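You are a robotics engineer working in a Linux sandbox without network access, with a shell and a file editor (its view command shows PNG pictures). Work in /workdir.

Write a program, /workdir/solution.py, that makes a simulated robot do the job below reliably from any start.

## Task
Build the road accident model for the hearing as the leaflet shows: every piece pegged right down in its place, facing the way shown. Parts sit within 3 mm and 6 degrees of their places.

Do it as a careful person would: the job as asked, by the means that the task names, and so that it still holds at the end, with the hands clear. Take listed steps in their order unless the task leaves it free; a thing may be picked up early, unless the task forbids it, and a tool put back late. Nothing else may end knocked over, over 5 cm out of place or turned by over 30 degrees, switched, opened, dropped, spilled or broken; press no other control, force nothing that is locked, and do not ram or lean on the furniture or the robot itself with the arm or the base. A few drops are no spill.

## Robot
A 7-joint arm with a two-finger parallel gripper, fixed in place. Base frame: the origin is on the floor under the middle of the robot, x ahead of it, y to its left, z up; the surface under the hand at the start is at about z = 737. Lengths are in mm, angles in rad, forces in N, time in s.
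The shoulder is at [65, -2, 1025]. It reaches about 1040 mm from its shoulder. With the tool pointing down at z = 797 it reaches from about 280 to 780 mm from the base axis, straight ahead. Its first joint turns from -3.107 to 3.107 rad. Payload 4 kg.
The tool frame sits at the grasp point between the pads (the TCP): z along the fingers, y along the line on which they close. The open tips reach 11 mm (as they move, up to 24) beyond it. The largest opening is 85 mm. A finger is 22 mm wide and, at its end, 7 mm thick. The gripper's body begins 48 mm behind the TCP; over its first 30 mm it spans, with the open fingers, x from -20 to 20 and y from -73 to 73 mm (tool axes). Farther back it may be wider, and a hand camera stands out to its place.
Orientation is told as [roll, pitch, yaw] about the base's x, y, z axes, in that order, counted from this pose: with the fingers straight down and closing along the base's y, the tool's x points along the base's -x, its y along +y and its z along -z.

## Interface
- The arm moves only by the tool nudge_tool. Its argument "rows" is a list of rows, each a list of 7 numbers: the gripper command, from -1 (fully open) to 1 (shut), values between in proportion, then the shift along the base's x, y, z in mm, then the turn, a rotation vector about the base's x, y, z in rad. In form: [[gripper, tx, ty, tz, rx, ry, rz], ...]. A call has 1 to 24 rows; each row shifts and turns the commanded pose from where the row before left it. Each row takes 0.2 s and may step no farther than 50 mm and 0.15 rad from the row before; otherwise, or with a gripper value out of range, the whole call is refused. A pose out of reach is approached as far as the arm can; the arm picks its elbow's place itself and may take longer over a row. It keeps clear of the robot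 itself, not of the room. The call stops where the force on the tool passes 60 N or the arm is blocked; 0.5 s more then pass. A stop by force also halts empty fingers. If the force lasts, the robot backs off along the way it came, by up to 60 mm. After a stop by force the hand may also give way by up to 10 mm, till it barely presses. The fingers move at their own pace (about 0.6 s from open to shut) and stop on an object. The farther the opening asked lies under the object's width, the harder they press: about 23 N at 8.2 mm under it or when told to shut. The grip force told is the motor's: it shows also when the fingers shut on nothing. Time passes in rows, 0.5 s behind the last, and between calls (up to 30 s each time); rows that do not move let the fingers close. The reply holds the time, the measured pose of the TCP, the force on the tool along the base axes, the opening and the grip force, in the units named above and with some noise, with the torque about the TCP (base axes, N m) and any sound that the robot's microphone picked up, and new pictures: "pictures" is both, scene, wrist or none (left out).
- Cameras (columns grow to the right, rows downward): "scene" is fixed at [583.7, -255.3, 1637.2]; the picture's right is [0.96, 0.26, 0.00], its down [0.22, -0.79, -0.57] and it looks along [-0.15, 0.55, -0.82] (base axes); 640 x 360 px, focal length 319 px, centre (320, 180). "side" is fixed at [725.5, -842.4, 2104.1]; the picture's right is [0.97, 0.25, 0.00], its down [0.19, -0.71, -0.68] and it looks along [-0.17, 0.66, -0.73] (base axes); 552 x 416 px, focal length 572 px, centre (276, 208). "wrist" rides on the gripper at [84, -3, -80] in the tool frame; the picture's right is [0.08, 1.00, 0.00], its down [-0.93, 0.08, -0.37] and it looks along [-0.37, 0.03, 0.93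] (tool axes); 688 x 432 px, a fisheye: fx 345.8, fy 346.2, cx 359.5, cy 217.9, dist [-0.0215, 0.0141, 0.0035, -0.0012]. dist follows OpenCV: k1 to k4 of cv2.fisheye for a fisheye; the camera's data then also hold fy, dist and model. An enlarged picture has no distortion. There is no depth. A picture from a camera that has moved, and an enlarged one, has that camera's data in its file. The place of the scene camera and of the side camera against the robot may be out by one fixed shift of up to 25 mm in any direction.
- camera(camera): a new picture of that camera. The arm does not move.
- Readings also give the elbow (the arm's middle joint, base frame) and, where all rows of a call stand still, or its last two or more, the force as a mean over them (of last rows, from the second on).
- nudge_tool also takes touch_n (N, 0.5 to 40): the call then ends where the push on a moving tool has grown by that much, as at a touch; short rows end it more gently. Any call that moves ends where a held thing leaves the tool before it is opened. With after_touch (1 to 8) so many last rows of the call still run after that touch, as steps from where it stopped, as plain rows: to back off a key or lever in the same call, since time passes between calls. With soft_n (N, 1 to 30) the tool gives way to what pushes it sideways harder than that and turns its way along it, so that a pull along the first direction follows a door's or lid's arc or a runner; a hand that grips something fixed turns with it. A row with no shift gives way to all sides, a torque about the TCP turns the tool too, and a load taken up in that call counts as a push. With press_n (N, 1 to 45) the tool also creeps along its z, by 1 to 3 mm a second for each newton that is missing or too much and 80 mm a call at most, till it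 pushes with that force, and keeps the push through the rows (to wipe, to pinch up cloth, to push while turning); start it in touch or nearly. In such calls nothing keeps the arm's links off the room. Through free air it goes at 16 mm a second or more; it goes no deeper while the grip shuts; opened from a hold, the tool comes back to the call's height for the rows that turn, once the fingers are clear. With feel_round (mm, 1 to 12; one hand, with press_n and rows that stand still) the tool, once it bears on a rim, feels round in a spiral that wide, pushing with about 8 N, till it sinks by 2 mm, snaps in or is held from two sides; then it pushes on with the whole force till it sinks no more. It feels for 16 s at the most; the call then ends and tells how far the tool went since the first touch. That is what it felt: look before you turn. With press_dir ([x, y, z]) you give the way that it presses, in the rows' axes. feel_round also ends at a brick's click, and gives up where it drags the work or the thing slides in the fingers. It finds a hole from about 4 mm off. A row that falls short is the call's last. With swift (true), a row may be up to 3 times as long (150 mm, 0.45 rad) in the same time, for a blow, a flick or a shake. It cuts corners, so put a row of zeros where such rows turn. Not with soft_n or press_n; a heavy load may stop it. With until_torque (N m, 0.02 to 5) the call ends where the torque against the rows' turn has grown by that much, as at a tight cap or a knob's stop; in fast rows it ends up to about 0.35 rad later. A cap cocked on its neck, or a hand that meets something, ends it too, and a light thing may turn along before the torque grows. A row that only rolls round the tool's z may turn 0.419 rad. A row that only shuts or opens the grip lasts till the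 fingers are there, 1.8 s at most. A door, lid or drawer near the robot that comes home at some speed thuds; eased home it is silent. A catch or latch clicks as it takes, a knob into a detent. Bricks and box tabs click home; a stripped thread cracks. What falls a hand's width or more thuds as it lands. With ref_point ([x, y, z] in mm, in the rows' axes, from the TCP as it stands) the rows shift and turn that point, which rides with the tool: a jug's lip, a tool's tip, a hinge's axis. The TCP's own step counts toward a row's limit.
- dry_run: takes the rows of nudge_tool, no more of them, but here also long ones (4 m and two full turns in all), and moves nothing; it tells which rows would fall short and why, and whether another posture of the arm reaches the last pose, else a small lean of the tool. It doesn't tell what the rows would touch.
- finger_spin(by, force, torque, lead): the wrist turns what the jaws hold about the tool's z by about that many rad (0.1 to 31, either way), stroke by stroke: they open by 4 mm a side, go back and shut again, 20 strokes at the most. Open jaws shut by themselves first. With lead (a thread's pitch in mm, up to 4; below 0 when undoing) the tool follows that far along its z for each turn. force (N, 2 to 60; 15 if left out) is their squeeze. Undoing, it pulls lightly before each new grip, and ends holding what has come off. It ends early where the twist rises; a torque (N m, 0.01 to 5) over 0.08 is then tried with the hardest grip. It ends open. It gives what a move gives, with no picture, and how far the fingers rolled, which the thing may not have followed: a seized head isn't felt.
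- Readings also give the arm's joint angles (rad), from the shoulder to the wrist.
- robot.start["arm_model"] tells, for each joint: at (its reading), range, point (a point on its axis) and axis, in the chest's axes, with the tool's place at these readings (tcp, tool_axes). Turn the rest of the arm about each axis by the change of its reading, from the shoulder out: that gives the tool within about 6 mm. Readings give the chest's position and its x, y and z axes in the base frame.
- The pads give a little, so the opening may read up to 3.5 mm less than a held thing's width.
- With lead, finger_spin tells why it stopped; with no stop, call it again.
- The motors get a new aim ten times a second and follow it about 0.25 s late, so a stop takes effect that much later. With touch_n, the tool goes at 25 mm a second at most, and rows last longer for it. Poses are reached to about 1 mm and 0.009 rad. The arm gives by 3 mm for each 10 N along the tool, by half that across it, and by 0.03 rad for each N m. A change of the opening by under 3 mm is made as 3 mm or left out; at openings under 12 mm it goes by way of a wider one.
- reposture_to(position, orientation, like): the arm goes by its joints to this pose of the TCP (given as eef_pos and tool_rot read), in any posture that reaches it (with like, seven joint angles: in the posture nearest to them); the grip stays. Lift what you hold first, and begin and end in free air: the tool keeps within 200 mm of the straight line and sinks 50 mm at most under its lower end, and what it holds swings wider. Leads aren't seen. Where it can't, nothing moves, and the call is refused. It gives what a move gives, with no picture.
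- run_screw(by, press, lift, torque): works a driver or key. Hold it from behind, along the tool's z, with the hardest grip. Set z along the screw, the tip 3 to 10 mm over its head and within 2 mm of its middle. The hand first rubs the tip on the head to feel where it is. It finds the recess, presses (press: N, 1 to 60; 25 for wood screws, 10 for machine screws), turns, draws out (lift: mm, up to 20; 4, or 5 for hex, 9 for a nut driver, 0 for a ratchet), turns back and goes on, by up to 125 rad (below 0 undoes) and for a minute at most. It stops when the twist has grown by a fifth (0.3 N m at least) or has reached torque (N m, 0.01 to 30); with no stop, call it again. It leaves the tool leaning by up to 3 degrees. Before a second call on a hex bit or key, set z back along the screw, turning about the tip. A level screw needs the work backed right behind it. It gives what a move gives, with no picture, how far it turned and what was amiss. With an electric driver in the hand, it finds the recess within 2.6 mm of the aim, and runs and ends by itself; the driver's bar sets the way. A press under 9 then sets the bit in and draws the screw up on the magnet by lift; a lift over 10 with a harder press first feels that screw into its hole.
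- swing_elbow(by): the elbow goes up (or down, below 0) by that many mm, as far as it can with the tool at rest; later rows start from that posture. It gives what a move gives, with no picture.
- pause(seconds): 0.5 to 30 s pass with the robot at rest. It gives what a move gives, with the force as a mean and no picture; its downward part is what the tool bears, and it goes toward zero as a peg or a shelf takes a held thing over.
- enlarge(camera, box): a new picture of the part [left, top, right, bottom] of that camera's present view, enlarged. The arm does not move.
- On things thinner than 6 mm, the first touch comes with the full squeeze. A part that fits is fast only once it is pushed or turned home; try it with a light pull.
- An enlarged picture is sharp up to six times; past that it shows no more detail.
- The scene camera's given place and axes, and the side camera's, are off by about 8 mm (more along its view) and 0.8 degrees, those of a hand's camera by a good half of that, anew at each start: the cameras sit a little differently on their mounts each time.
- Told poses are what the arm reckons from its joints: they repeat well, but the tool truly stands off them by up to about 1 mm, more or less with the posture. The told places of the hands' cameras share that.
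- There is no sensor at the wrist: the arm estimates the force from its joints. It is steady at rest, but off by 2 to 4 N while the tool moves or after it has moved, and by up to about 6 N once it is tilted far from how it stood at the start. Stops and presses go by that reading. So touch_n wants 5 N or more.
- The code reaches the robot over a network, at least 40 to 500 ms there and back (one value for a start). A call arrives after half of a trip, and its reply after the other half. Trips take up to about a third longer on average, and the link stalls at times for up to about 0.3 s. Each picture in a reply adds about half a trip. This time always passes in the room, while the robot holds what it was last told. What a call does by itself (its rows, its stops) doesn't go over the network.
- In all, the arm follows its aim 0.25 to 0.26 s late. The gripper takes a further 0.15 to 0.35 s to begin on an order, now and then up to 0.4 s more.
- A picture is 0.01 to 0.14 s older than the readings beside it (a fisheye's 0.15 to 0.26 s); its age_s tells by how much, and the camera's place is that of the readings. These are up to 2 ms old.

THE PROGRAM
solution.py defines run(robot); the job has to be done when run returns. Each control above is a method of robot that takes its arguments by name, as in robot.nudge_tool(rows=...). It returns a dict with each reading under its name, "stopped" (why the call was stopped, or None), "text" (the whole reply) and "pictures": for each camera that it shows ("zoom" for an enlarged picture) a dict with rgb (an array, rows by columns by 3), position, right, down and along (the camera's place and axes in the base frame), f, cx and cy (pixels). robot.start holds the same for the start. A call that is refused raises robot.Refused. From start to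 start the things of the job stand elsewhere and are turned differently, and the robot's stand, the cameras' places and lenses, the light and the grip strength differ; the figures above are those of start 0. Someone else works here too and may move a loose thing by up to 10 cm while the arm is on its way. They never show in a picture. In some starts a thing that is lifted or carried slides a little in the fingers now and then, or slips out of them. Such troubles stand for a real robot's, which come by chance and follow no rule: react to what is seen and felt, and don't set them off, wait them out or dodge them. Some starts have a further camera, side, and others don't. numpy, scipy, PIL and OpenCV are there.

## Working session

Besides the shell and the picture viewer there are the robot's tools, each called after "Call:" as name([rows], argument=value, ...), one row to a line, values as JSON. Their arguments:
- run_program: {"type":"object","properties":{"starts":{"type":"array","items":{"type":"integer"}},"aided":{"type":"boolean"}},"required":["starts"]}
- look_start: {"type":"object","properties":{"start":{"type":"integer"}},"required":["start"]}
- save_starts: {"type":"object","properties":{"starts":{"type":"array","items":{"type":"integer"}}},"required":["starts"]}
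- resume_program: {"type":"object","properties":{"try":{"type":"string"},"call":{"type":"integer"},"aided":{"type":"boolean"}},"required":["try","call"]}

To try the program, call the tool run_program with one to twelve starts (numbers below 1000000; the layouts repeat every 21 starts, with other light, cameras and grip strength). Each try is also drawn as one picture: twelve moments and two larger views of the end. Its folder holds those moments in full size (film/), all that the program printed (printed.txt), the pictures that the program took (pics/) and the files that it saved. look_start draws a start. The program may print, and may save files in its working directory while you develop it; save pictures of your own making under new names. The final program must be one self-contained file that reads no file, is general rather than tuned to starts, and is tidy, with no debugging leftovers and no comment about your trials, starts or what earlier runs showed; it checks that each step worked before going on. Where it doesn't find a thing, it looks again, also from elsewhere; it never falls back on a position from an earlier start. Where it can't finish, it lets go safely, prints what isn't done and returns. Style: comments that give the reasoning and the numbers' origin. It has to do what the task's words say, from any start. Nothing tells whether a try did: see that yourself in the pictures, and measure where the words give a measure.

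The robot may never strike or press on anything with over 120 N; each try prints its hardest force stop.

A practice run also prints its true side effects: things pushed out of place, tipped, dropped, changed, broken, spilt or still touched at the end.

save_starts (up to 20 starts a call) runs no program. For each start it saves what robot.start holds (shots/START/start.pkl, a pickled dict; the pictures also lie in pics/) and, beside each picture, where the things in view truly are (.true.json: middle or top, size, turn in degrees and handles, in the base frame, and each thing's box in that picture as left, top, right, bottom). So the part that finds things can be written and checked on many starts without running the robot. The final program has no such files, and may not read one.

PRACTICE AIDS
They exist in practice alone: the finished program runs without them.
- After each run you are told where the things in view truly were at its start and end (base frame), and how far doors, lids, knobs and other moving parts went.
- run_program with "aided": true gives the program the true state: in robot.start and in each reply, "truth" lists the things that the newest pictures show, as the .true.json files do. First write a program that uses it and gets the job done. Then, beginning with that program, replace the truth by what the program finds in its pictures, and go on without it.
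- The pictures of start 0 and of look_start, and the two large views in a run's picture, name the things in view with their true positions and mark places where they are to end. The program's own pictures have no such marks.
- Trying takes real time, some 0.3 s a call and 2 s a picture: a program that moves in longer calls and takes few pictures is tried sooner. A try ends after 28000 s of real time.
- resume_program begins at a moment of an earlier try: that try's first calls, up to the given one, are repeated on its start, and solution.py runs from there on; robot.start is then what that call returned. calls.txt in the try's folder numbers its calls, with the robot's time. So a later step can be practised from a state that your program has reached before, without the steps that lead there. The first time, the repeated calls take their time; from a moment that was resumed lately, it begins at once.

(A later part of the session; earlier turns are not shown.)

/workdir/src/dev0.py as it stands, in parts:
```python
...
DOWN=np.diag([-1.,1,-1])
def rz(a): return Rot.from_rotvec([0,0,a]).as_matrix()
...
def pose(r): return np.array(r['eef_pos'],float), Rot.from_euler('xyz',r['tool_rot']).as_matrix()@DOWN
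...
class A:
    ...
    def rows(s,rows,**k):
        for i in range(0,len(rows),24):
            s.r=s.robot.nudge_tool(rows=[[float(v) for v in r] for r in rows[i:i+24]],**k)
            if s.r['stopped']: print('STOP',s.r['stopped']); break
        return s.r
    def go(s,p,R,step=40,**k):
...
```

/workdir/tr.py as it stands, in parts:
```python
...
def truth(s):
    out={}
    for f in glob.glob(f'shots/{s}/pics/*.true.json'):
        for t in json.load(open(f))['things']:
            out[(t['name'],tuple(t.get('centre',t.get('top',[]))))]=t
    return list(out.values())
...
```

View /workdir/m.png

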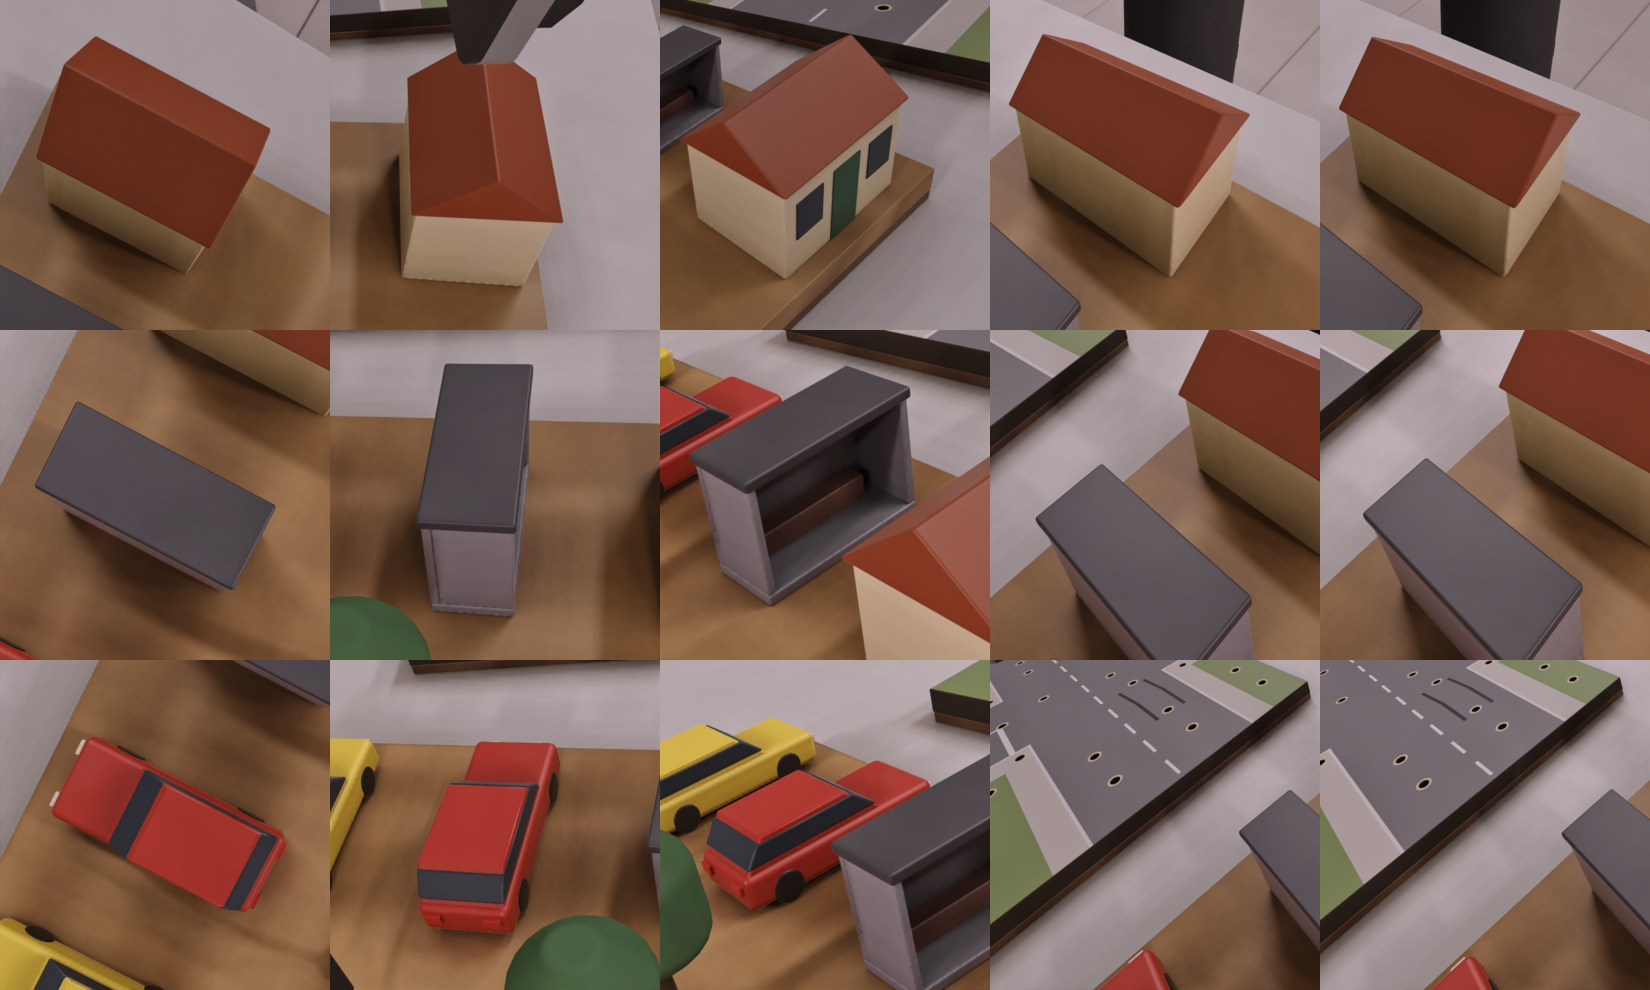

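```bash
cd /workdir; cat src/dev0.py - > solution.py <<'E'
def run(robot):
    a=A(robot)
    a.go([503,358,900],rz(-1.)@DOWN)
    Z=[[-1,0,0,0,0,0,0]]*2
    def seq(name,rows):
        p0,R0=pose(a.rows(Z));o=[]
        for rr in rows:
            p,R=pose(a.rows([[-1,*r] for r in rr]+Z));o.append(np.r_[p-p0,1000*Rot.from_matrix(R@R0.T).as_rotvec()])
        print(name,p0)
        for v in np.array(o).T: print('  ',' '.join('%.1f'%x for x in v))
    seq('x.2',[[[.2,0,0,0,0,0]]]*14)
    seq('x.2 z3',[[[.2,0,3*(-1)**i,0,0,0]] for i in range(14)])
    seq('x out and back',[[[5.2,0,0,0,0,0],[-5,0,0,0,0,0]] for i in range(14)])
    seq('x2.2',[[[2.2,0,0,0,0,0]]]*10)
    seq('rx .002',[[[0,0,0,.002,0,0]]]*14)
    seq('rz .002 z3',[[[0,0,3*(-1)**i,0,0,.002]] for i in range(14)])
E
```

```text
(no output)
```

Call:
run_program(starts=[3], aided=true)

```text
start 3: the program ran to its end; ended at 133 s after 87 calls; force stops 0; side effects: none; picture: runs/007_start3/film.png
truly, at the start (base frame, mm): junction board middle [503.0, 358.0, 747.0], turned -40.0 degrees; blue model car middle [721.0, 167.0, 766.0], turned -48.0 degrees; model van middle [662.0, 113.0, 773.0], turned -48.0 degrees; model hedge middle [603.0, 59.0, 769.0], turned -48.0 degrees; model shop middle [546.0, 8.0, 777.0], turned 132.0 degrees; model traffic light middle [739.0, 59.0, 789.0], turned -62.0 degrees; model street lamp middle [686.0, 11.0, 804.0], turned 132.0 degrees; model tree middle [620.0, -49.0, 792.0], turned 117.0 degrees; yellow model car middle [359.0, 670.0, 766.0], turned -46.0 degrees; red model car middle [302.0, 615.0, 766.0], turned -46.0 degrees; model bus shelter middle [244.0, 559.0, 775.0], turned -46.0 degrees; model house middle [187.0, 503.0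, 784.0], turned -45.0 degrees; model traffic light middle [252.0, 695.0, 789.0], turned -157.0 degrees; model tree middle [195.0, 639.0, 792.0], turned -137.0 degrees; leaflet middle [781.0, 483.0, 871.0], turned -54.0 degrees
truly, at the end (base frame, mm): junction board middle [503.0, 358.0, 747.0], turned -40.0 degrees; blue model car middle [721.0, 167.0, 766.0], turned -48.0 degrees; model van middle [662.0, 113.0, 773.0], turned -48.0 degrees; model hedge middle [603.0, 59.0, 769.0], turned -48.0 degrees; model shop middle [546.0, 8.0, 777.0], turned 132.0 degrees; model traffic light middle [739.0, 59.0, 789.0], turned -62.0 degrees; model street lamp middle [686.0, 11.0, 804.0], turned 132.0 degrees; model tree middle [620.0, -49.0, 792.0], turned 117.0 degrees; yellow model car middle [359.0, 670.0, 766.0], turned -46.0 degrees; red model car middle [302.0, 615.0, 766.0], turned -46.0 degrees; model bus shelter middle [244.0, 559.0, 775.0], turned -46.0 degrees; model house middle [187.0, 503.0, 784.0], turned -45.0 degrees; model traffic light middle [252.0, 695.0, 789.0], turned -157.0 degrees; model tree middle [195.0, 639.0, 792.0], turned -137.0 degrees; leaflet middle [781.0, 483.0, 871.0], turned -54.0 degrees; peg board middle [653.0, 64.0, 747.0], turned 132.0 degrees
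go [503 358 900] err [0.4 0.2 0.7] [ 0.     0.004 -0.005] [0.763, 0.738, 0.166, 1.25, -0.124, 1.166, 1.546] [1.6, -1.7, -1.1] 2.4
x.2 [503.2 358.1 900.5]
   0.0 1.1 1.1 1.1 1.1 1.1 2.0 2.0 2.0 2.0 2.0 2.9 2.9 2.9
   0.0 -0.2 -0.2 -0.1 -0.1 -0.1 -0.1 -0.1 -0.1 -0.1 -0.1 -0.5 -0.4 -0.4
   -0.1 -0.2 -0.1 -0.1 -0.1 -0.1 -0.1 0.0 0.0 0.0 0.0 -0.1 0.0 0.0
   0.0 0.0 0.0 0.0 0.0 0.0 0.0 0.0 0.0 0.0 0.0 0.0 0.0 0.0
   0.0 0.0 0.0 0.0 0.0 0.0 0.0 0.0 0.0 0.0 0.0 0.0 0.0 0.0
   0.0 0.0 0.0 0.0 0.0 0.0 0.0 0.0 0.0 0.0 0.0 0.0 0.0 0.0
x.2 z3 [506.  357.7 900.5]
   0.1 1.0 0.8 1.0 1.2 1.1 1.9 2.0 2.1 2.1 2.2 2.2 2.6 2.8
   0.4 0.5 0.3 0.6 0.8 0.5 0.5 0.4 0.5 0.7 0.5 0.4 0.4 0.2
   3.1 -0.1 2.8 0.0 2.8 -0.4 2.9 -0.3 3.0 -0.6 2.7 -0.1 2.7 0.1
   0.0 0.0 0.0 0.0 0.0 0.0 0.0 0.0 0.0 0.0 0.0 0.0 0.0 0.0
   0.0 0.0 0.0 0.0 0.0 0.0 0.0 0.0 0.0 0.0 0.0 0.0 0.0 0.0
   0.0 0.0 0.0 0.0 0.0 0.0 0.0 0.0 0.0 0.0 0.0 0.0 0.0 0.0
x out and back [508.8 357.9 900.6]
   0.8 1.0 0.6 1.2 1.6 1.8 2.0 2.2 2.6 2.2 2.9 3.2 3.2 3.0
   0.5 0.5 0.5 0.3 -0.1 0.6 0.1 0.9 0.4 0.1 0.7 0.5 0.5 0.1
   -0.3 -0.3 -0.6 -0.4 -0.6 -0.1 -0.4 -0.6 -0.6 -0.5 -0.6 -0.6 -0.3 -0.6
   0.0 0.0 0.0 0.0 0.0 0.0 0.0 0.0 0.0 0.0 0.0 0.0 0.0 0.0
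   0.0 0.0 0.0 0.0 0.0 0.0 0.0 0.0 0.0 0.0 0.0 0.0 0.0 0.0
   0.0 0.0 0.0 0.0 0.0 0.0 0.0 0.0 0.0 0.0 0.0 0.0 0.0 0.0
x2.2 [511.9 358.  899.9]
   2.2 4.3 6.3 8.3 10.9 12.8 14.9 17.5 19.7 21.7
   0.4 0.3 -0.1 0.5 0.3 -0.1 0.6 0.6 0.1 0.8
   0.0 0.1 0.1 0.2 0.6 0.5 0.5 0.3 0.3 0.3
   0.0 0.0 0.0 0.0 0.0 0.0 0.0 0.0 0.0 0.0
   0.0 0.0 0.0 0.0 0.0 0.0 0.0 0.0 0.0 0.0
   0.0 0.0 0.0 0.0 0.0 0.0 0.0 0.0 0.0 0.0
rx .002 [533.6 358.8 900.3]
   0.0 0.0 0.0 0.0 -0.1 0.0 0.0 0.5 0.4 0.4 0.4 0.4 0.4 0.4
   0.0 0.0 0.0 -0.1 -0.1 -0.1 -0.1 -0.8 -0.7 -0.7 -0.7 -0.7 -0.9 -0.8
   0.0 0.0 0.0 0.1 0.0 0.0 0.0 0.1 -0.1 -0.1 -0.1 -0.1 0.1 0.0
   0.0 0.0 0.0 8.6 8.6 8.6 8.6 18.3 18.3 18.3 18.3 18.3 25.7 25.7
   0.0 0.0 0.0 -0.4 -0.4 -0.4 -0.4 -2.6 -2.6 -2.6 -2.6 -2.6 -4.9 -4.9
   0.0 0.0 0.0 -0.0 -0.0 -0.0 -0.0 -0.1 -0.1 -0.1 -0.1 -0.1 -0.2 -0.2
rz .002 z3 [534.  358.  900.3]
   0.1 0.3 0.1 0.2 0.3 0.1 -0.2 -0.2 -0.2 -0.2 -0.1 -0.3 -0.1 -0.1
   0.2 0.2 0.0 0.1 0.0 -0.1 0.2 0.0 0.0 0.4 0.2 0.4 0.3 0.3
   2.9 0.2 3.0 0.2 2.7 0.2 3.3 0.1 2.8 0.3 3.2 0.0 3.2 -0.4
   0.0 0.0 0.0 0.0 0.0 0.0 0.0 0.0 0.0 0.0 0.0 0.0 0.0 0.0
   0.0 0.0 0.0 0.0 0.0 0.0 0.0 0.0 0.0 0.0 0.0 0.0 0.0 0.0
   0.0 0.0 9.0 9.0 9.0 9.0 18.0 18.0 18.0 18.0 18.0 26.0 26.0 26.0
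```

```bash
cd /workdir
cat > src/10_geom.py <<'E'
import itertools

import cv2
import numpy as np
from scipy.optimize import least_squares
from scipy.spatial import ConvexHull
from scipy.spatial.transform import Rotation

# ---------------------------------------------------------------- geometry
# A pose is a 4 x 4 matrix; lengths are in mm and angles in rad.

UP = np.array([0.0, 0.0, 1.0])
DEG = np.pi / 180
inv = np.linalg.inv
norm = np.linalg.norm


class Trouble(Exception):
    """A step did not work; the text says which."""


def frame(rotation=None, position=(0, 0, 0)):
    pose = np.eye(4)
    if rotation is not None:
        pose[:3, :3] = rotation
    pose[:3, 3] = position
    return pose


def turn(vector):
    return cv2.Rodrigues(np.asarray(vector, float))[0]


def turn_of(pose):
    return Rotation.from_matrix(pose[:3, :3]).as_rotvec()


def flat(x, y, z=0.0, yaw=0.0):
    return frame(turn(UP * yaw), (x, y, z))


def yaw_of(pose):
    return np.arctan2(pose[1, 0] - pose[0, 1], pose[0, 0] + pose[1, 1])


def shifted(pose, by):
    return frame(pose[:3, :3], pose[:3, 3] + by)


def nudged(pose, step):
    """The pose shifted by step[:3] and turned by step[3:], in its own axes."""
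    return pose @ frame(turn(step[3:]), step[:3])


def carry(pose, points):
    return np.asarray(points, float) @ pose[:3, :3].T + pose[:3, 3]


def on_level(points, z=0.0):
    points = np.asarray(points, float)
    return np.concatenate([points, np.full(points.shape[:-1] + (1,), z)], -1)


def unit(vectors):
    return vectors / (norm(vectors, axis=-1, keepdims=True) + 1e-12)


def wrap(angle):
    return (angle + np.pi) % (2 * np.pi) - np.pi


def swing(start, end):
    """Rotation vector of the shortest turn from one direction to another."""
    axis = np.cross(start, end)
    return unit(axis) * np.arctan2(norm(axis), start @ end)


def circle(count):
    angles = np.arange(count) * 2 * np.pi / count
    return np.c_[np.cos(angles), np.sin(angles)]


def corners(low, high):
    return np.array(list(itertools.product(*zip(low, high))), float)


E
cat > src/20_arm.py <<'E'
# ---------------------------------------------------------------- the arm

FINGERS_DOWN = np.diag([-1.0, 1.0, -1.0])
FULL_OPENING = 85.0


def tool_axes(heading, lean=(0, 0, 0)):
    """Fingers down, turned to a heading, then leant by a rotation vector."""
    return turn(lean) @ turn(UP * heading) @ FINGERS_DOWN


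def heading_and_lean(pose):
    lean = swing(-UP, pose[:3, 2])
    return yaw_of(turn(-lean) @ pose[:3, :3] @ FINGERS_DOWN), lean


class Arm:
    """Moves the tool and knows which poses are comfortable to reach."""

    def __init__(self, robot):
        self.robot = robot
        self.reading = robot.start
        self.opening_asked = FULL_OPENING
        model = robot.start["arm_model"]
        joints = np.array(model["point"])
        chest = frame(np.array(robot.start["chest axes"]).T, robot.start["chest position"])
        self.shoulder = carry(chest, [*joints[0, :2], joints[1, 2]])
        self.upper_arm = norm(joints[3] - joints[1])
        self.forearm = norm(joints[5] - joints[3])
        self.hand_length = norm(np.array(model["tcp"]) - joints[5])

    @property
    def pose(self):
        axes = Rotation.from_euler("xyz", self.reading["tool_rot"]).as_matrix()
        return frame(axes @ FINGERS_DOWN, self.reading["eef_pos"])

    @property
    def force(self):
        return np.array(self.reading["contact_force"], float)

    @property
    def opening(self):
        return self.reading["opening"]

    def wrist(self, pose):
        return pose[:3, 3] - self.hand_length * pose[:3, 2] - self.shoulder

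    def roll(self, pose):
        """The hand's turn against the arm's plane; the last joint's stops lie near +-pi."""
        wrist = self.wrist(pose)
        return wrap(heading_and_lean(pose)[0] - np.arctan2(wrist[1], wrist[0]) + np.pi)

    def strain(self, pose):
        """0 for an easy pose, rising towards the joints' limits, infinite beyond them."""
        wrist = self.wrist(pose)
        span = norm(wrist)
        slack = self.upper_arm + self.forearm - span
        if slack < 12 or norm(wrist[:2]) < 290:
            return np.inf
        # With the elbow up, the forearm dips below the shoulder-wrist line by the law of cosines.
        dip = np.arccos((span ** 2 + self.forearm ** 2 - self.upper_arm ** 2) / (2 * span * self.forearm))
        slope = np.arcsin(wrist[2] / span) - dip
        outward = unit(wrist * [1, 1, 0])
        forearm = outward * np.cos(slope) + UP * np.sin(slope)
        hinge = np.cross(forearm, pose[:3, 2])
        bend = np.arctan2(norm(hinge), forearm @ pose[:3, 2])
        twist = np.arccos(np.clip(unit(hinge) @ np.cross(UP, outward), -1, 1))
        roll = max(np.arccos(np.clip(-unit(hinge) @ pose[:3, 1], -1, 1)), abs(self.roll(pose)))
        # The wrist bends to 2.04 and rolls to 3.05; a straight wrist is singular.
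        if not 0.3 < bend < 1.95 or roll > 2.85 or twist > 1.5:
            return np.inf
        near = [(40 - slack) / 28, (0.6 - bend) / 0.3, (bend - 1.75) / 0.2, (roll - 2.4) / 0.45, (twist - 0.9) / 0.6]
        return float(np.sum(np.maximum(near, 0) ** 2))

    def send(self, steps, **options):
        """Runs rows of shift and turn; tells why they were stopped, if they were."""
        grip = float(np.clip(1 - 2 * self.opening_asked / FULL_OPENING, -1, 1))
        rows = [[grip] + [float(value) for value in step] for step in steps]
        for first in range(0, len(rows), 24):
            self.reading = self.robot.nudge_tool(rows=rows[first:first + 24], **options)
            if self.reading["stopped"]:
                break
        return self.reading["stopped"]

    def steps_to(self, goal, pace):
        """A straight way whose turn goes round the side that the last joint allows."""
        start = self.pose
        (heading, lean), (end_heading, end_lean) = heading_and_lean(start), heading_and_lean(goal)
        bearings = [np.arctan2(*self.wrist(pose)[1::-1]) for pose in (start, goal)]
        spin = self.roll(goal) - self.roll(start) + wrap(bearings[1] - bearings[0])
        if abs(self.roll(start) - self.reading["joint angles"][6]) > np.pi:
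            spin += 2 * np.pi * np.sign(self.roll(start))
        shift = goal[:3, 3] - start[:3, 3]
        # Turns slow down with the pace; 40 mm and 0.14 rad lie just inside a row's limits.
        angle = abs(spin) + norm(end_lean - lean)
        count = int(max(norm(shift) / pace, angle / min(0.14, 0.02 + pace / 250))) + 1
        axes = [tool_axes(heading + spin * t, lean + (end_lean - lean) * t) for t in np.linspace(0, 1, count + 1)]
        return [np.r_[shift / count, turn_of(after @ before.T)] for before, after in zip(axes, axes[1:])]

    def move(self, goal, pace=40.0, rest=0, **options):
        """Goes towards a pose at `pace` mm a row, then stands still for `rest` rows."""
        return self.send(self.steps_to(goal, pace) + [np.zeros(6)] * rest, **options)

    def go(self, goal, pace=40.0, rest=0):
        """A move through free air, which has to arrive."""
        for _ in range(3):
            stopped = self.move(goal, pace, rest)
            miss = inv(goal) @ self.pose
            if norm(miss[:3, 3]) < 4 and norm(turn_of(miss)) < 0.03:
                return
            if stopped:
                break
        raise Trouble(f"the arm did not arrive ({stopped or 'it fell short'})")

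    def grip(self, opening):
        """Five rows cover the gripper's delay and, with the call's end, its stroke."""
        self.opening_asked = min(opening, FULL_OPENING)
        self.send([np.zeros(6)] * 5)


E
cat > src/30_view.py <<'E'
# ---------------------------------------------------------------- pictures


class View:
    """One picture with its camera's pose and lens."""

    def __init__(self, picture, correction=None):
        self.rgb = np.asarray(picture["rgb"], np.float32)
        axes = np.array([picture[key] for key in ("right", "down", "along")], float).T
        self.told = frame(Rotation.from_matrix(axes).as_matrix(), picture["position"])
        self.pose = self.told if correction is None else self.told @ correction
        self.focal = np.array([picture["f"], picture.get("fy", picture["f"])], float)
        # The told centre counts from a pixel's corner, array indices from its middle.
        self.centre = np.array([picture["cx"], picture["cy"]], float) - 0.5
        self.fisheye = np.asarray(picture["dist"], float) if picture.get("model") == "fisheye" else None
        self.size = np.array(self.rgb.shape[1::-1])
        self.tool = None
        self.opening = FULL_OPENING

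    @property
    def eye(self):
        return self.pose[:3, 3]

    def lens(self, local):
        if self.fisheye is None:
            return self.centre + self.focal * local[..., :2] / np.maximum(local[..., 2:], 1e-3)
        off_axis = norm(local[..., :2], axis=-1, keepdims=True) + 1e-9
        angle = np.arctan2(off_axis, local[..., 2:])
        bent = angle * np.polyval([*self.fisheye[::-1], 1], np.minimum(angle, 1.3) ** 2)
        return self.centre + self.focal * local[..., :2] * bent / off_axis

    def project(self, points):
        return self.lens((points - self.eye) @ self.pose[:3, :3])

    def covers(self, pixels, margin=0):
        return np.all((pixels >= margin) & (pixels <= self.size - 1 - margin), -1)

    def sample(self, pixels, image=None):
        """Colours at a two-dimensional array of pixel places."""
        image = self.rgb if image is None else image
        return cv2.remap(image, pixels.astype(np.float32), None, cv2.INTER_LINEAR, borderMode=cv2.BORDER_REPLICATE)

    def scale(self, point):
        """Pixels for each mm at a point."""
        return self.focal[0] / norm(point - self.eye)

    def plan(self, plane, half_size, cell):
        """The picture laid onto a plane: colours, where they are valid, and each cell's x and y."""
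        grid = np.stack(np.meshgrid(*[np.arange(-half, half + cell / 2, cell) for half in half_size]), -1)
        pixels = self.project(carry(plane, on_level(grid)))
        blur = 0.4 * cell * self.scale(plane[:3, 3])
        image = cv2.GaussianBlur(self.rgb, (0, 0), blur) if blur > 0.5 else self.rgb
        return self.sample(pixels, image), self.covers(pixels), grid


class HandCamera:
    """Takes pictures from the wrist, with the mounting error taken out once it is known."""

    def __init__(self, robot, arm):
        self.robot, self.arm = robot, arm
        self.wide = View(robot.start["pictures"]["wrist"])
        self.mounts = [inv(arm.pose) @ self.wide.told]
        self.correction = np.eye(4)

    @property
    def told_mount(self):
        """The tool's angles are told more coarsely than the camera's, hence the mean over pictures."""
        mean = np.mean(self.mounts, 0)
        return frame(Rotation.from_matrix(mean[:3, :3]).as_matrix(), mean[:3, 3])

    @property
    def mount(self):
        return self.told_mount @ self.correction

    def develop(self, picture):
        view = View(picture, self.correction)
        self.mounts.append(inv(self.arm.pose) @ view.told)
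        view.tool = view.told @ inv(self.told_mount)
        view.opening = self.arm.opening
        return view

    def whole(self):
        return self.develop(self.robot.camera(camera="wrist")["pictures"]["wrist"])

    def close_up(self, points):
        """An enlarged, undistorted picture round these points; beyond six times nothing is gained."""
        pixels = self.wide.lens(carry(inv(self.arm.pose @ self.mount), points))
        pixels = np.clip(pixels, 0, self.wide.size)
        low, high = pixels.min(0), pixels.max(0)
        half = np.minimum(np.maximum((high - low) / 2, self.wide.size[0] / 12), self.wide.size / 2)
        middle = np.clip((low + high) / 2, half, self.wide.size - half)
        box = [int(round(value)) for value in (*(middle - half), *(middle + half))]
        return self.develop(self.robot.enlarge(camera="wrist", box=box)["pictures"]["zoom"])

    def pose_to_see(self, point, distance, axes):
        """The tool pose with these axes that has the point a little above the picture's middle,
        away from the fingers, which fill its lower part."""
        mount = self.mount
        sight = axes @ mount[:3, :3] @ unit(np.array([0, -0.12, 1]))
        return frame(axes, point - distance * sight - axes @ mount[:3, 3])


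E
cat > src/40_board.py <<'E'
# ---------------------------------------------------------------- the junction board
# Board axes as in the leaflet's view from above: x to the right, y up the page,
# the origin in the middle of the top face. The holes were measured from close pictures.

BOARD_HALF = np.array([190.0, 135.0])
BOARD_THICKNESS = 18.0
TABLE_LEVEL = 737.0  # from the task; a first guess only, the true level is measured
PEG_LENGTH = 10.0
PEG_PAIR = np.array([[-20.0, 0, 0], [20.0, 0, 0]])
ONE_PEG = np.zeros((1, 3))

# The leaflet's steps 2 to 7 in their order: the piece, the middle of its pegs and its facing in degrees.
LEAFLET = [
    ("blue car", 23.6, 35.5, -72), ("red car", -15.3, -44.4, 10),
    ("yellow car", 134.6, 11.5, 180), ("van", -130.3, 15.6, 180),
    ("hedge", -76.3, 99.5, 90), ("shop", 145.7, 104.4, 0), ("house", -145.3, 101.5, 0),
    ("traffic light", -52.3, 54.5, 0), ("traffic light", 82.7, 54.5, 0),
    ("street lamp", -54.3, -92.3, 180), ("bus shelter", -135.3, -114.3, 180),
    ("tree", 107.6, -114.3, 0), ("tree", 167.6, -114.3, 0),
]
SINGLE_PEGGED = ("traffic light", "street lamp", "tree")
# Pairs of holes that the leaflet leaves empty.
SPARE_PLACES = [(134.6, -46.4, 0), (-130.3, -46.4, 0), (-17.3, 103.5, 90)]
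HOLES = np.vstack(
    [carry(flat(x, y, 0, facing * DEG), ONE_PEG if name in SINGLE_PEGGED else PEG_PAIR)
     for name, x, y, facing in LEAFLET + [("", *place) for place in SPARE_PLACES]])


def board_print(points):
    """Rough brightness and greenness of the board's print and of the table round it."""
    x, y = points[..., 0], points[..., 1]
    from_road = np.minimum(abs(x - 15) - 55, abs(y + 15) - 60)
    board = (abs(x) < BOARD_HALF[0]) & (abs(y) < BOARD_HALF[1])
    grass = board & (from_road > 22)
    brightness = np.where(grass, 0.55, np.where(board & (from_road < 0), 0.5, 0.9))
    return np.float32(brightness), np.float32(grass)


def spot_board(view, plane, half_size):
    """Matches the print against a picture at every turn; gives the match (up to 1) and the pose."""
    cell = 5.0
    colours, valid, grid = view.plan(plane, half_size, cell)
    colours[~valid] = np.median(colours[valid], 0) if valid.any() else 0
    red, green, blue = np.moveaxis(np.log(colours + 15), -1, 0)
    layers = [(red + green + blue) / 3, np.clip(green - 0.7 * red - 0.3 * blue, -0.1, 0.35)]
    half = ((BOARD_HALF + 10) // cell).astype(int)
    prints = board_print(np.stack(np.meshgrid(*[np.arange(-h, h + 1) * cell for h in half]), -1))
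    side = max(valid.shape)
    middle = (np.array(valid.shape[::-1]) - 1) / 2
    # A trace of grain keeps the normalised match finite on blank areas.
    grain = np.random.default_rng(0).normal(0, 0.02, (side, side)).astype(np.float32)
    best = (-1.0, plane)
    for yaw in np.arange(0, 360, 3) * DEG:
        axes = turn(UP * yaw)[:2, :2]
        warp = np.c_[axes, middle - axes @ np.full(2, (side - 1) / 2)]
        match = 0
        for layer, wanted in zip(layers, prints):
            turned = cv2.warpAffine(layer, warp, (side, side), flags=cv2.INTER_LINEAR | cv2.WARP_INVERSE_MAP,
                                    borderValue=float(np.median(layer)))
            match = match + cv2.matchTemplate(turned + grain, wanted, cv2.TM_CCOEFF_NORMED) / 2
        _, score, _, place = cv2.minMaxLoc(match)
        if score > best[0]:
            best = (score, plane @ flat(*(grid[0, 0] + cell * (warp @ [*(place + half), 1])), 0, yaw))
    return best


def centre_hole(view, grey, plane, place):
    """Fits a circle to the step from a hole's black (3.1 mm in radius) to its pale rim."""
    rays, radii = circle(32), np.arange(1.0, 5.3, 0.1)
    design = np.c_[rays, np.ones(32)]
    each = np.arange(32)
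    for _ in range(3):
        pixels = view.project(carry(plane, on_level(place + rays[:, None] * radii[:, None])))
        if not view.covers(pixels).all():
            return None
        profile = view.sample(pixels, grey)
        dark, pale = np.median(profile[:, 0]), np.median(profile.max(1))
        level = (dark + pale) / 2
        after = np.maximum((profile > level).argmax(1), 1)
        low, high = profile[each, after - 1], profile[each, after]
        rim = radii[after - 1] + 0.1 * np.clip((level - low) / (high - low + 1e-6), 0, 1)
        fit = np.linalg.lstsq(design, rim, rcond=None)[0]
        place = place + fit[:2]
    is_hole = np.std(design @ fit - rim) < 0.2 and 2.3 < fit[2] < 3.9 and pale > 1.5 * dark + 10
    return place if is_hole else None


def find_holes(view, plane, half_size):
    """x and y, in the plane's axes, of all the holes that a picture shows on it."""
    colours, valid, grid = view.plan(plane, half_size, 1.0)
    shade = np.log(colours.mean(-1) + 15)
    spots = cv2.GaussianBlur(shade, (0, 0), 3.5) - cv2.GaussianBlur(shade, (0, 0), 1.6)
    peaks = (spots == cv2.dilate(spots, np.ones((7, 7)))) & (spots > 0.2) & valid
    grey = view.rgb.mean(-1)
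    found = [centre_hole(view, grey, plane, place) for place in grid[peaks]]
    return np.array([place for place in found if place is not None]).reshape(-1, 2)


def match_holes(view, board, reach):
    """Tells which holes of the board a picture shows, for a board within `reach` of the given pose.

    Gives their numbers, their pixels and the board's pose from them, or None."""
    found = find_holes(view, board, BOARD_HALF + reach)
    seen, known = found @ [1, 1j], HOLES[:, :2] @ [1, 1j]
    if len(seen) < 3:
        return None
    # Two pairings of a seen with a known hole fix a shift, turn and scale; the one that explains most wins.
    i, j = np.nonzero(abs(seen[:, None] - known) < reach)
    a, b = np.triu_indices(len(i), 1)
    apart = abs(known[j[a]] - known[j[b]]) > 30
    a, b = a[apart], b[apart]
    factor = (seen[i[a]] - seen[i[b]]) / (known[j[a]] - known[j[b]])
    offset = seen[i[a]] - factor * known[j[a]]
    likely = (abs(abs(factor) - 1) < 0.08) & (abs(np.angle(factor)) < reach / 100)
    if not likely.any():
        return None
    factor, offset = factor[likely][:3000], offset[likely][:3000]
    gaps = abs((factor[:, None] * known + offset[:, None])[:, None] - seen[:, None])
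    gaps = gaps[np.minimum(gaps.min(2), 1.5).sum(1).argmin()]
    good = gaps.min(1) < 1.5
    if good.sum() < (3 if reach < 8 else 6):
        return None
    numbers = gaps.argmin(1)[good]
    factor, offset = np.polyfit(known[numbers], seen[good], 1)
    # A board that looks too large lies nearer to the camera in proportion.
    pose = board @ flat(offset.real, offset.imag, 0, np.angle(factor))
    pose[:3, 3] = view.eye + (pose[:3, 3] - view.eye) / abs(factor)
    return numbers, view.project(carry(board, on_level(found[good]))), pose


def solve_mount(sightings, board):
    """The hand camera's mounting error and the board's pose that explain all sightings of the holes."""
    def misfit(values):
        correction, pose = nudged(np.eye(4), values[:6]), nudged(board, values[6:])
        gaps = [(view.lens(carry(inv(view.told @ correction) @ pose, HOLES[numbers])) - pixels).ravel()
                / view.scale(board[:3, 3]) for view, numbers, pixels in sightings]
        # Holes count to 0.5 mm (the arm's own error); the mount is told to about 5 mm and 0.5 degrees.
        return np.r_[np.concatenate(gaps) / 0.5, values[:3] / 5, values[3:6] / 0.01, values[9:11] / 0.001]

    result = least_squares(misfit, np.zeros(12), x_scale=np.tile([1, 1, 1, 0.003, 0.003, 0.003], 2))
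    return nudged(np.eye(4), result.x[:6]), nudged(board, result.x[6:]), 0.5 * np.std(result.fun[:-8])


E
cat > build.sh <<'E'
#!/bin/sh
# build.sh [extra dev files]
cat src/[0-9]*.py > lib.py; cat lib.py "$@" > solution.py
E
chmod +x build.sh; ./build.sh; cat > t1.py <<'E'
from lib import *; from tr import truth; import pickle,time
for s in list(range(23))+[42]:
    d=pickle.load(open(f'shots/{s}/start.pkl','rb'));J=[t for t in truth(s) if 'junc' in t['name']][0];o=[]
    for c in ('scene','side','wrist'):
        t=time.time();sc,p=spot_board(View(d['pictures'][c]),flat(400,0,755),(600,900))
        o.append(f"{sc:.2f} {(p[:2,3]-J['centre'][:2]).round()} {wrap(yaw_of(p)-J['yaw']*DEG)/DEG:.0f}")
    print(s,o,round(time.time()-t,1))
E
python3 t1.py
```

```text
0 ['0.80 [ 11. -11.] 1', '0.63 [-7. 13.] 1', '0.33 [ -6. 280.] -173'] 0.7
1 ['0.66 [26. 20.] 0', '0.63 [-13.  34.] 0', '0.65 [-7.  6.] 0'] 0.7
2 ['0.65 [14.  8.] -1', '0.71 [-1. 34.] -1', '0.36 [ 284. -943.] -157'] 0.7
3 ['0.63 [ 8. 41.] 1', '0.65 [ 24. -15.] -2', '0.84 [-2.  5.] 1'] 0.7
4 ['0.61 [ 9. -2.] 1', '0.62 [ 3. 15.] 1', '0.69 [-8. -8.] 1'] 0.6
5 ['0.56 [-3. 19.] 1', '0.72 [ 31. -11.] 1', '0.37 [  5. 395.] 82'] 0.7
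6 ['0.58 [-1. 27.] -1', '0.64 [ 3. 62.] -1', '0.56 [-3.  6.] -1'] 0.7
7 ['0.50 [43. -4.] 1', '0.56 [-3. 28.] 1', '0.40 [ -7. -40.] -179'] 0.7
8 ['0.64 [-27.  34.] 1', '0.63 [ 2. 51.] -2', '0.35 [ 33. 342.] -167'] 0.7
9 ['0.66 [-11.   8.] -1', '0.57 [14.  1.] -1', '0.48 [-2. -8.] -1'] 0.8
10 ['0.59 [ 26. -24.] 2', '0.58 [ 5. 41.] -1', '0.54 [ -0. -37.] 179'] 0.6
11 ['0.45 [  9. -15.] 0', '0.56 [-12.  13.] 0', '0.66 [-5.  6.] 0'] 0.7
12 ['0.57 [10. -1.] 0', '0.53 [-13. -32.] -180', '0.74 [-10.  -7.] 0'] 0.8
13 ['0.57 [43. 19.] -0', '0.60 [-22.  58.] -0', '0.45 [2. 0.] -0'] 0.7
14 ['0.68 [-1. 44.] 1', '0.71 [-9. 41.] -2', '0.42 [16. -8.] -2'] 0.7
15 ['0.62 [20.  1.] -1', '0.66 [ 1. 34.] -1', '0.50 [-10.  11.] -1'] 0.7
16 ['0.67 [ -2. -32.] -2', '0.62 [ 22. -27.] 1', '0.70 [ -5. -10.] -2'] 1.0
17 ['0.70 [-6. 33.] -0', '0.54 [ 16. -14.] -0', '0.34 [  10. -324.] 9'] 0.9
18 ['0.63 [-19.  35.] -1', '0.46 [ 61. -30.] -88', '0.50 [-8.  8.] -1'] 0.9
19 ['0.65 [ 43. -22.] 0', '0.58 [ 28. -28.] 0', '0.68 [7. 7.] 0'] 0.8
20 ['0.67 [-20.  30.] -1', '0.39 [  6. -14.] -1', '0.38 [-20.   3.] -4'] 0.8
21 ['0.67 [-7. 13.] 1', '0.65 [18. 52.] 1', '0.41 [-1. -2.] -2'] 0.8
22 ['0.64 [ 53. -21.] 0', '0.62 [-17.  18.] 0', '0.65 [-6. -1.] 0'] 0.8
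42 ['0.67 [  7. -15.] 1', '0.55 [-14.   6.] 1', '0.45 [32. -4.] 1'] 0.7
```

```bash
cd /workdir; cat > src/dev1.py <<'E'
import pickle
np.set_printoptions(suppress=True,precision=2,linewidth=150)
def tip(w): return 11+np.sqrt(57.15**2-(w/2-5)**2)-43.1
G={'car':[(0,33,(0,0,16))],'van':[(0,37,(0,0,20))],'hedge':[(0,16,(0,0,24)),(90,60,(0,0,24))],'shop':[(90,76,(0,0,38))],'house':[(90,74,(0,0,50))],
 'shelter':[(90,66,(0,0,43)),(0,28,(0,0,45))],'light':[(90,13,(0,0,62))],'lamp':[(90,10,(0,-5,104))],'tree':[(a,40,(0,0,55)) for a in range(0,180,30)]}
def run(robot):
    arm=Arm(robot);cam=HandCamera(robot,arm);LOG=[]
    def log(tag,v,**k):
        v.rgb=v.rgb.astype(np.uint8);LOG.append((tag,dict(v.__dict__),k));v.rgb=v.rgb.astype(np.float32);return v
    try: job(robot,arm,cam,log)
    finally: pickle.dump((LOG,cam.correction,cam.told_mount),open('log.pkl','wb'))
def job(robot,arm,cam,log):
    sc,board=spot_board(View(robot.start['pictures']['scene']),flat(400,0,755),(600,900))
    az=np.arctan2(board[1,3],board[0,3]-60);S=[]
    for roll,pitch,side,d in ((2.0,.2,0,380),(1.2,.1,.3,290),(0,.5,0,260),(0,-.1,0,340),(-1.2,.1,-.3,290),(-2.2,.2,0,300)):
        axes=tool_axes(az-np.pi+roll)@turn([side,pitch,0]);P=cam.pose_to_see(board[:3,3],d,axes)
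        print('cal',arm.strain(P),P[:3,3])
        if not np.isfinite(arm.strain(P)): continue
        arm.go(P,rest=2)
        v=log('cal',cam.close_up(carry(board,HOLES*1.15)));m=match_holes(v,board,15 if S else 50)
        if m: S.append((v,*m[:2]));board=m[2];print(len(m[0]),board[:3,3])
    cam.correction,board,rms=solve_mount(S,board);print('mount',cam.correction[:3,3],turn_of(cam.correction)/DEG,board[:3,3],turn_of(board)/DEG,rms)
    T=[t for t in robot.start['truth'] if 'model' in t['name']]
    for name,x,y,f in LEAFLET:
        t=[t for t in T if t['name'].replace('model ','')==name][0];T.remove(t);k=name.split()[-1]
        src=flat(*t['centre'][:2],board[2,3],t['yaw']*DEG)@flat(0,{'shop':3.5,'lamp':9}.get(k,0));best=None
        for (a,w,c),flip,tilt,fy in itertools.product(G[k],(0,180),range(-35,36,5),range(0,360,30) if k=='tree' else [f]):
            dst=board@flat(x,y,0,fy*DEG)
            if k=='tree' and (a+fy)%180: continue
            g=frame(tool_axes((a+flip)*DEG)@turn([0,tilt*DEG,0]),c)@frame(None,(0,0,12-tip(w)))
            cost=sum(arm.strain(shifted(p@g,UP*h)) for p in (src,dst) for h in (0,130))+abs(tilt)/20
            if best is None or cost<best[0]: best=(cost,g,w,a+flip,tilt,dst)
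        cost,g,w,*_,dst=best;print('==',name,cost,best[3:5])
        if not np.isfinite(cost): continue
        hw=np.array(t['size'])/2+[12,12,0];box=corners([-hw[0],-hw[1],-12],[hw[0],hw[1],t['size'][2]])
        arm.opening_asked=85
        arm.go(shifted(src@g,UP*130),rest=2);log('above',cam.close_up(carry(src,box)),name=name,pose=src)
        arm.opening_asked=min(w+20,85)
        arm.go(shifted(src@g,UP*45),rest=2);log('near',cam.close_up(carry(src,box)),name=name,pose=src)
        print(arm.move(src@g,12,rest=1),arm.force,arm.opening);arm.grip(0);print('grip',arm.opening,arm.reading['finger_force'],arm.force,(inv(src@g)@arm.pose)[:3,3])
        g=inv(src)@arm.pose
        log('grip',cam.close_up(carry(src,box)),name=name,pose=src)
        for h in (3,6):
            arm.move(shifted(src@g,UP*h),3);print(' lift',h,arm.force,end='')
        arm.move(shifted(src@g,UP*50),10,rest=2);p=arm.pose@inv(g);log('lift',cam.close_up(np.vstack([carry(p,box),carry(src,box)])),name=name,pose=p,src=src)
        arm.go(shifted(src@g,UP*130));arm.go(shifted(dst@g,UP*130),rest=1)
        p=arm.pose@inv(g);sv=View(robot.start['pictures']['scene']);u,v=sv.project(carry(p,[0,0,25]))
        log('scene',View(robot.enlarge(camera='scene',box=[int(u-53),int(v-30),int(u+53),int(v+30)])['pictures']['zoom']),name=name,pose=p)
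        arm.go(shifted(dst@g,UP*14),25,rest=2);p=arm.pose@inv(g)
        v=log('hover',cam.close_up(carry(dst,corners([-70,-70,0],[70,70,60]))),name=name,pose=p,board=board)
        m=match_holes(v,board,5)
        if m: print('\n holes',len(m[0]),(inv(dst)@m[2]@inv(board)@dst)[:3,3],(inv(dst)@p)[:3,3])
        s=arm.move(shifted(dst@g,-UP*4),4,touch_n=8);print(' down',s,(inv(dst)@arm.pose@inv(g))[:3,3],arm.force)
        if (inv(dst)@arm.pose@inv(g))[2,3]>2:
            s=arm.send([np.zeros(6)]*3,press_n=12,feel_round=3,press_dir=[0,0,-1]);print(' feel',s,(inv(dst)@arm.pose@inv(g))[:3,3],arm.force,arm.reading['text'][:200])
        log('down',cam.close_up(carry(dst,box)),name=name,pose=dst)
        arm.grip(w+14);arm.go(shifted(dst@g,UP*45),12,rest=1);log('set',cam.close_up(carry(dst,box)),name=name,pose=dst);arm.go(shifted(dst@g,UP*130))
    for roll in (2.3,1.2,0,-1.2,-2.3):
        for pitch in (-.35,-.2,0,.2):
            P=cam.pose_to_see(board[:3,3],330,tool_axes(az-np.pi+roll)@turn([0,pitch,0]))
            if np.isfinite(arm.strain(P)): break
        arm.go(P,rest=2)
        for x,y in itertools.product((-110,0,130),(-70,60)):
            log('end',cam.close_up(carry(board@flat(x,y),corners([-60,-55,0],[60,55,60]))),board=board)
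E
./build.sh src/dev1.py
```

```text
(no output)
```

Call:
run_program(starts=[6], aided=true)

```text
start 6: the program ran to its end; ended at 406 s after 319 calls; force stops 0; side effects: none; picture: runs/008_start6/film.png
truly, at the start (base frame, mm): junction board middle [509.0, 292.0, 746.0], turned -50.0 degrees; blue model car middle [774.0, 163.0, 764.0], turned -36.0 degrees; model van middle [728.0, 98.0, 771.0], turned -37.0 degrees; model hedge middle [681.0, 33.0, 768.0], turned -36.0 degrees; model shop middle [636.0, -29.0, 776.0], turned 145.0 degrees; model traffic light middle [814.0, 60.0, 787.0], turned 151.0 degrees; model street lamp middle [772.0, 3.0, 802.0], turned 144.0 degrees; model tree middle [720.0, -70.0, 791.0], turned 10.0 degrees; yellow model car middle [437.0, 593.0, 764.0], turned -69.0 degrees; red model car middle [362.0, 565.0, 764.0], turned -70.0 degrees; model bus shelter middle [287.0, 538.0, 773.0], turned -70.0 degrees; model house middle [212.0, 510.0, 783.0], turned -70.0 degrees; model traffic light middle [349.0, 658.0, 787.0], turned -64.0 degrees; model tree middle [274.0, 631.0, 791.0], turned -115.0 degrees; peg board middle [314.0, 580.0, 746.0], turned 110.0 degrees
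truly, at the end (base frame, mm): junction board middle [509.0, 292.0, 746.0], turned -50.0 degrees; blue model car middle [552.0, 296.0, 764.0], turned -122.0 degrees; model van middle [439.0, 402.0, 771.0], turned 129.0 degrees; model hedge middle [538.0, 414.0, 768.0], turned 39.0 degrees; model shop middle [632.0, -27.0, 782.0], turned 140.0 degrees; model traffic light middle [814.0, 60.0, 787.0], turned 151.0 degrees; model street lamp middle [411.0, 281.0, 802.0], turned 130.0 degrees; model tree middle [490.0, 136.0, 791.0], turned -51.0 degrees; yellow model car middle [605.0, 196.0, 764.0], turned 129.0 degrees; red model car middle [466.0, 276.0, 764.0], turned -41.0 degrees; model bus shelter middle [335.0, 324.0, 773.0], turned 129.0 degrees; model house middle [495.0, 469.0, 783.0], turned -50.0 degrees; model traffic light middle [604.0, 263.0, 787.0], turned -50.0 degrees; model tree middle [528.0, 90.0, 791.0], turned -51.0 degrees; peg board middle [729.0, 48.0, 746.0], turned 144.0 degrees; leaflet middle [817.0, 446.0, 869.0], turned -46.0 degrees
0.65  0.2 ] [-2.2 -1.1  6.3]
== street lamp 1.803303930431068 (90, 15)
None [ 1.   0.2 -1.5] 29.6
grip 12.0 19.3 [ 1.   0.2 -1.1] [ 0.22  0.07 -0.31]
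 lift 3 [ 1.  -0.2 -1.5] lift 6 [ 0.2 -0.3 -3.2]
 holes 4 [-0.5   0.82  1.16] [-0.37 -0.13 13.61]
 down stopped in row 3: the force on the tool changed by as much as was asked; the commanded pose now lies on the row's line, as far along as the tool got [-0.28 -0.92 11.81] [ 0.8  1.8 -3.6]
 feel None [ 0.43 -3.97 -2.29] [ 0.2 -0.8  4.6] time_s: 282.0
eef_pos: [406.8, 280.5, 870.2]
tool_rot: [0.0, 0.269, -2.438]
contact_force: [0.2, -0.8, 4.6]
mean force: [1.06, 0.38, 5.58]
moment: [0.18, -0.02, 0.1]
opening: 12.0
finger_force: 19.3
j
== bus shelter 0.0 (90, 0)
None [ 1.5  0.6 -2.5] 85.3
grip 65.5 20.2 [ 1.   0.8 -3.4] [-0.42  0.27 -0.14]
 lift 3 [ 0.5  1.7 -1.6] lift 6 [ 1.2  1.  -3. ] down stopped in row 3: the force on the tool changed by as much as was asked; the commanded pose now lies on the row's line, as far along as the tool got [-0.15 -1.2  13.02] [ 1.1  1.5 -1.1]
 feel stopped in row 3: it sank and bears again, or is held from two sides; the commanded pose is now the measured one [-0.34  1.95  0.13] [ 1.   0.4 -1.1] time_s: 320.1
eef_pos: [333.2, 323.3, 804.5]
tool_rot: [-0.002, 0.007, -2.452]
contact_force: [1.0, 0.4, -1.1]
mean force: [0.28, 0.08, 6.15]
moment: [-0.04, 0.15, 0.04]
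opening: 65.5
finger_force: 19
== tree 0.10916364455701968 (180, 0)
None [ 0.4 -0.3 -3.4] 60.5
grip 39.9 19.8 [ 1.  -2.  -2.9] [-0.27  0.36 -0.31]
 lift 3 [ 0.6  0.7 -2.6] lift 6 [ 1.1 -1.4 -4. ]
 holes 5 [0.96 0.44 1.46] [ 0.51 -0.05 13.6 ]
 down stopped in row 3: the force on the tool changed by as much as was asked; the commanded pose now lies on the row's line, as far along as the tool got [0.64 0.74 9.9 ] [ 0.6  0.3 -0.4]
 feel stopped in row 3: it sank and bears again, or is held from two sides; the commanded pose is now the measured one [ 1.17  1.37 -3.67] [-1.3 -1.4 -1.6] time_s: 354.3
eef_pos: [489.2, 136.9, 818.2]
tool_rot: [-0.026, 0.004, 2.26]
contact_force: [-1.3, -1.4, -1.6]
mean force: [1.24, 0.24, 5.99]
moment: [0.17, -0.16, 0.22]
opening: 39.7
finger_force: 18
== tree 0.17443570352929055 (0, 0)
None [ 1.2  0.8 -2.8] 60.5
grip 39.9 19.6 [ 1.1  0.7 -2.5] [-0.37  0.39  0.09]
 lift 3 [ 0.6 -0.2 -1.1] lift 6 [ 2.3  1.1 -1.4] down stopped in row 5: the force on the tool changed by as much as was asked; the commanded pose now lies on the row's line, as far along as the tool got [ 1.1  0.5 -0.2] [-0.3  2.1  1. ]
```

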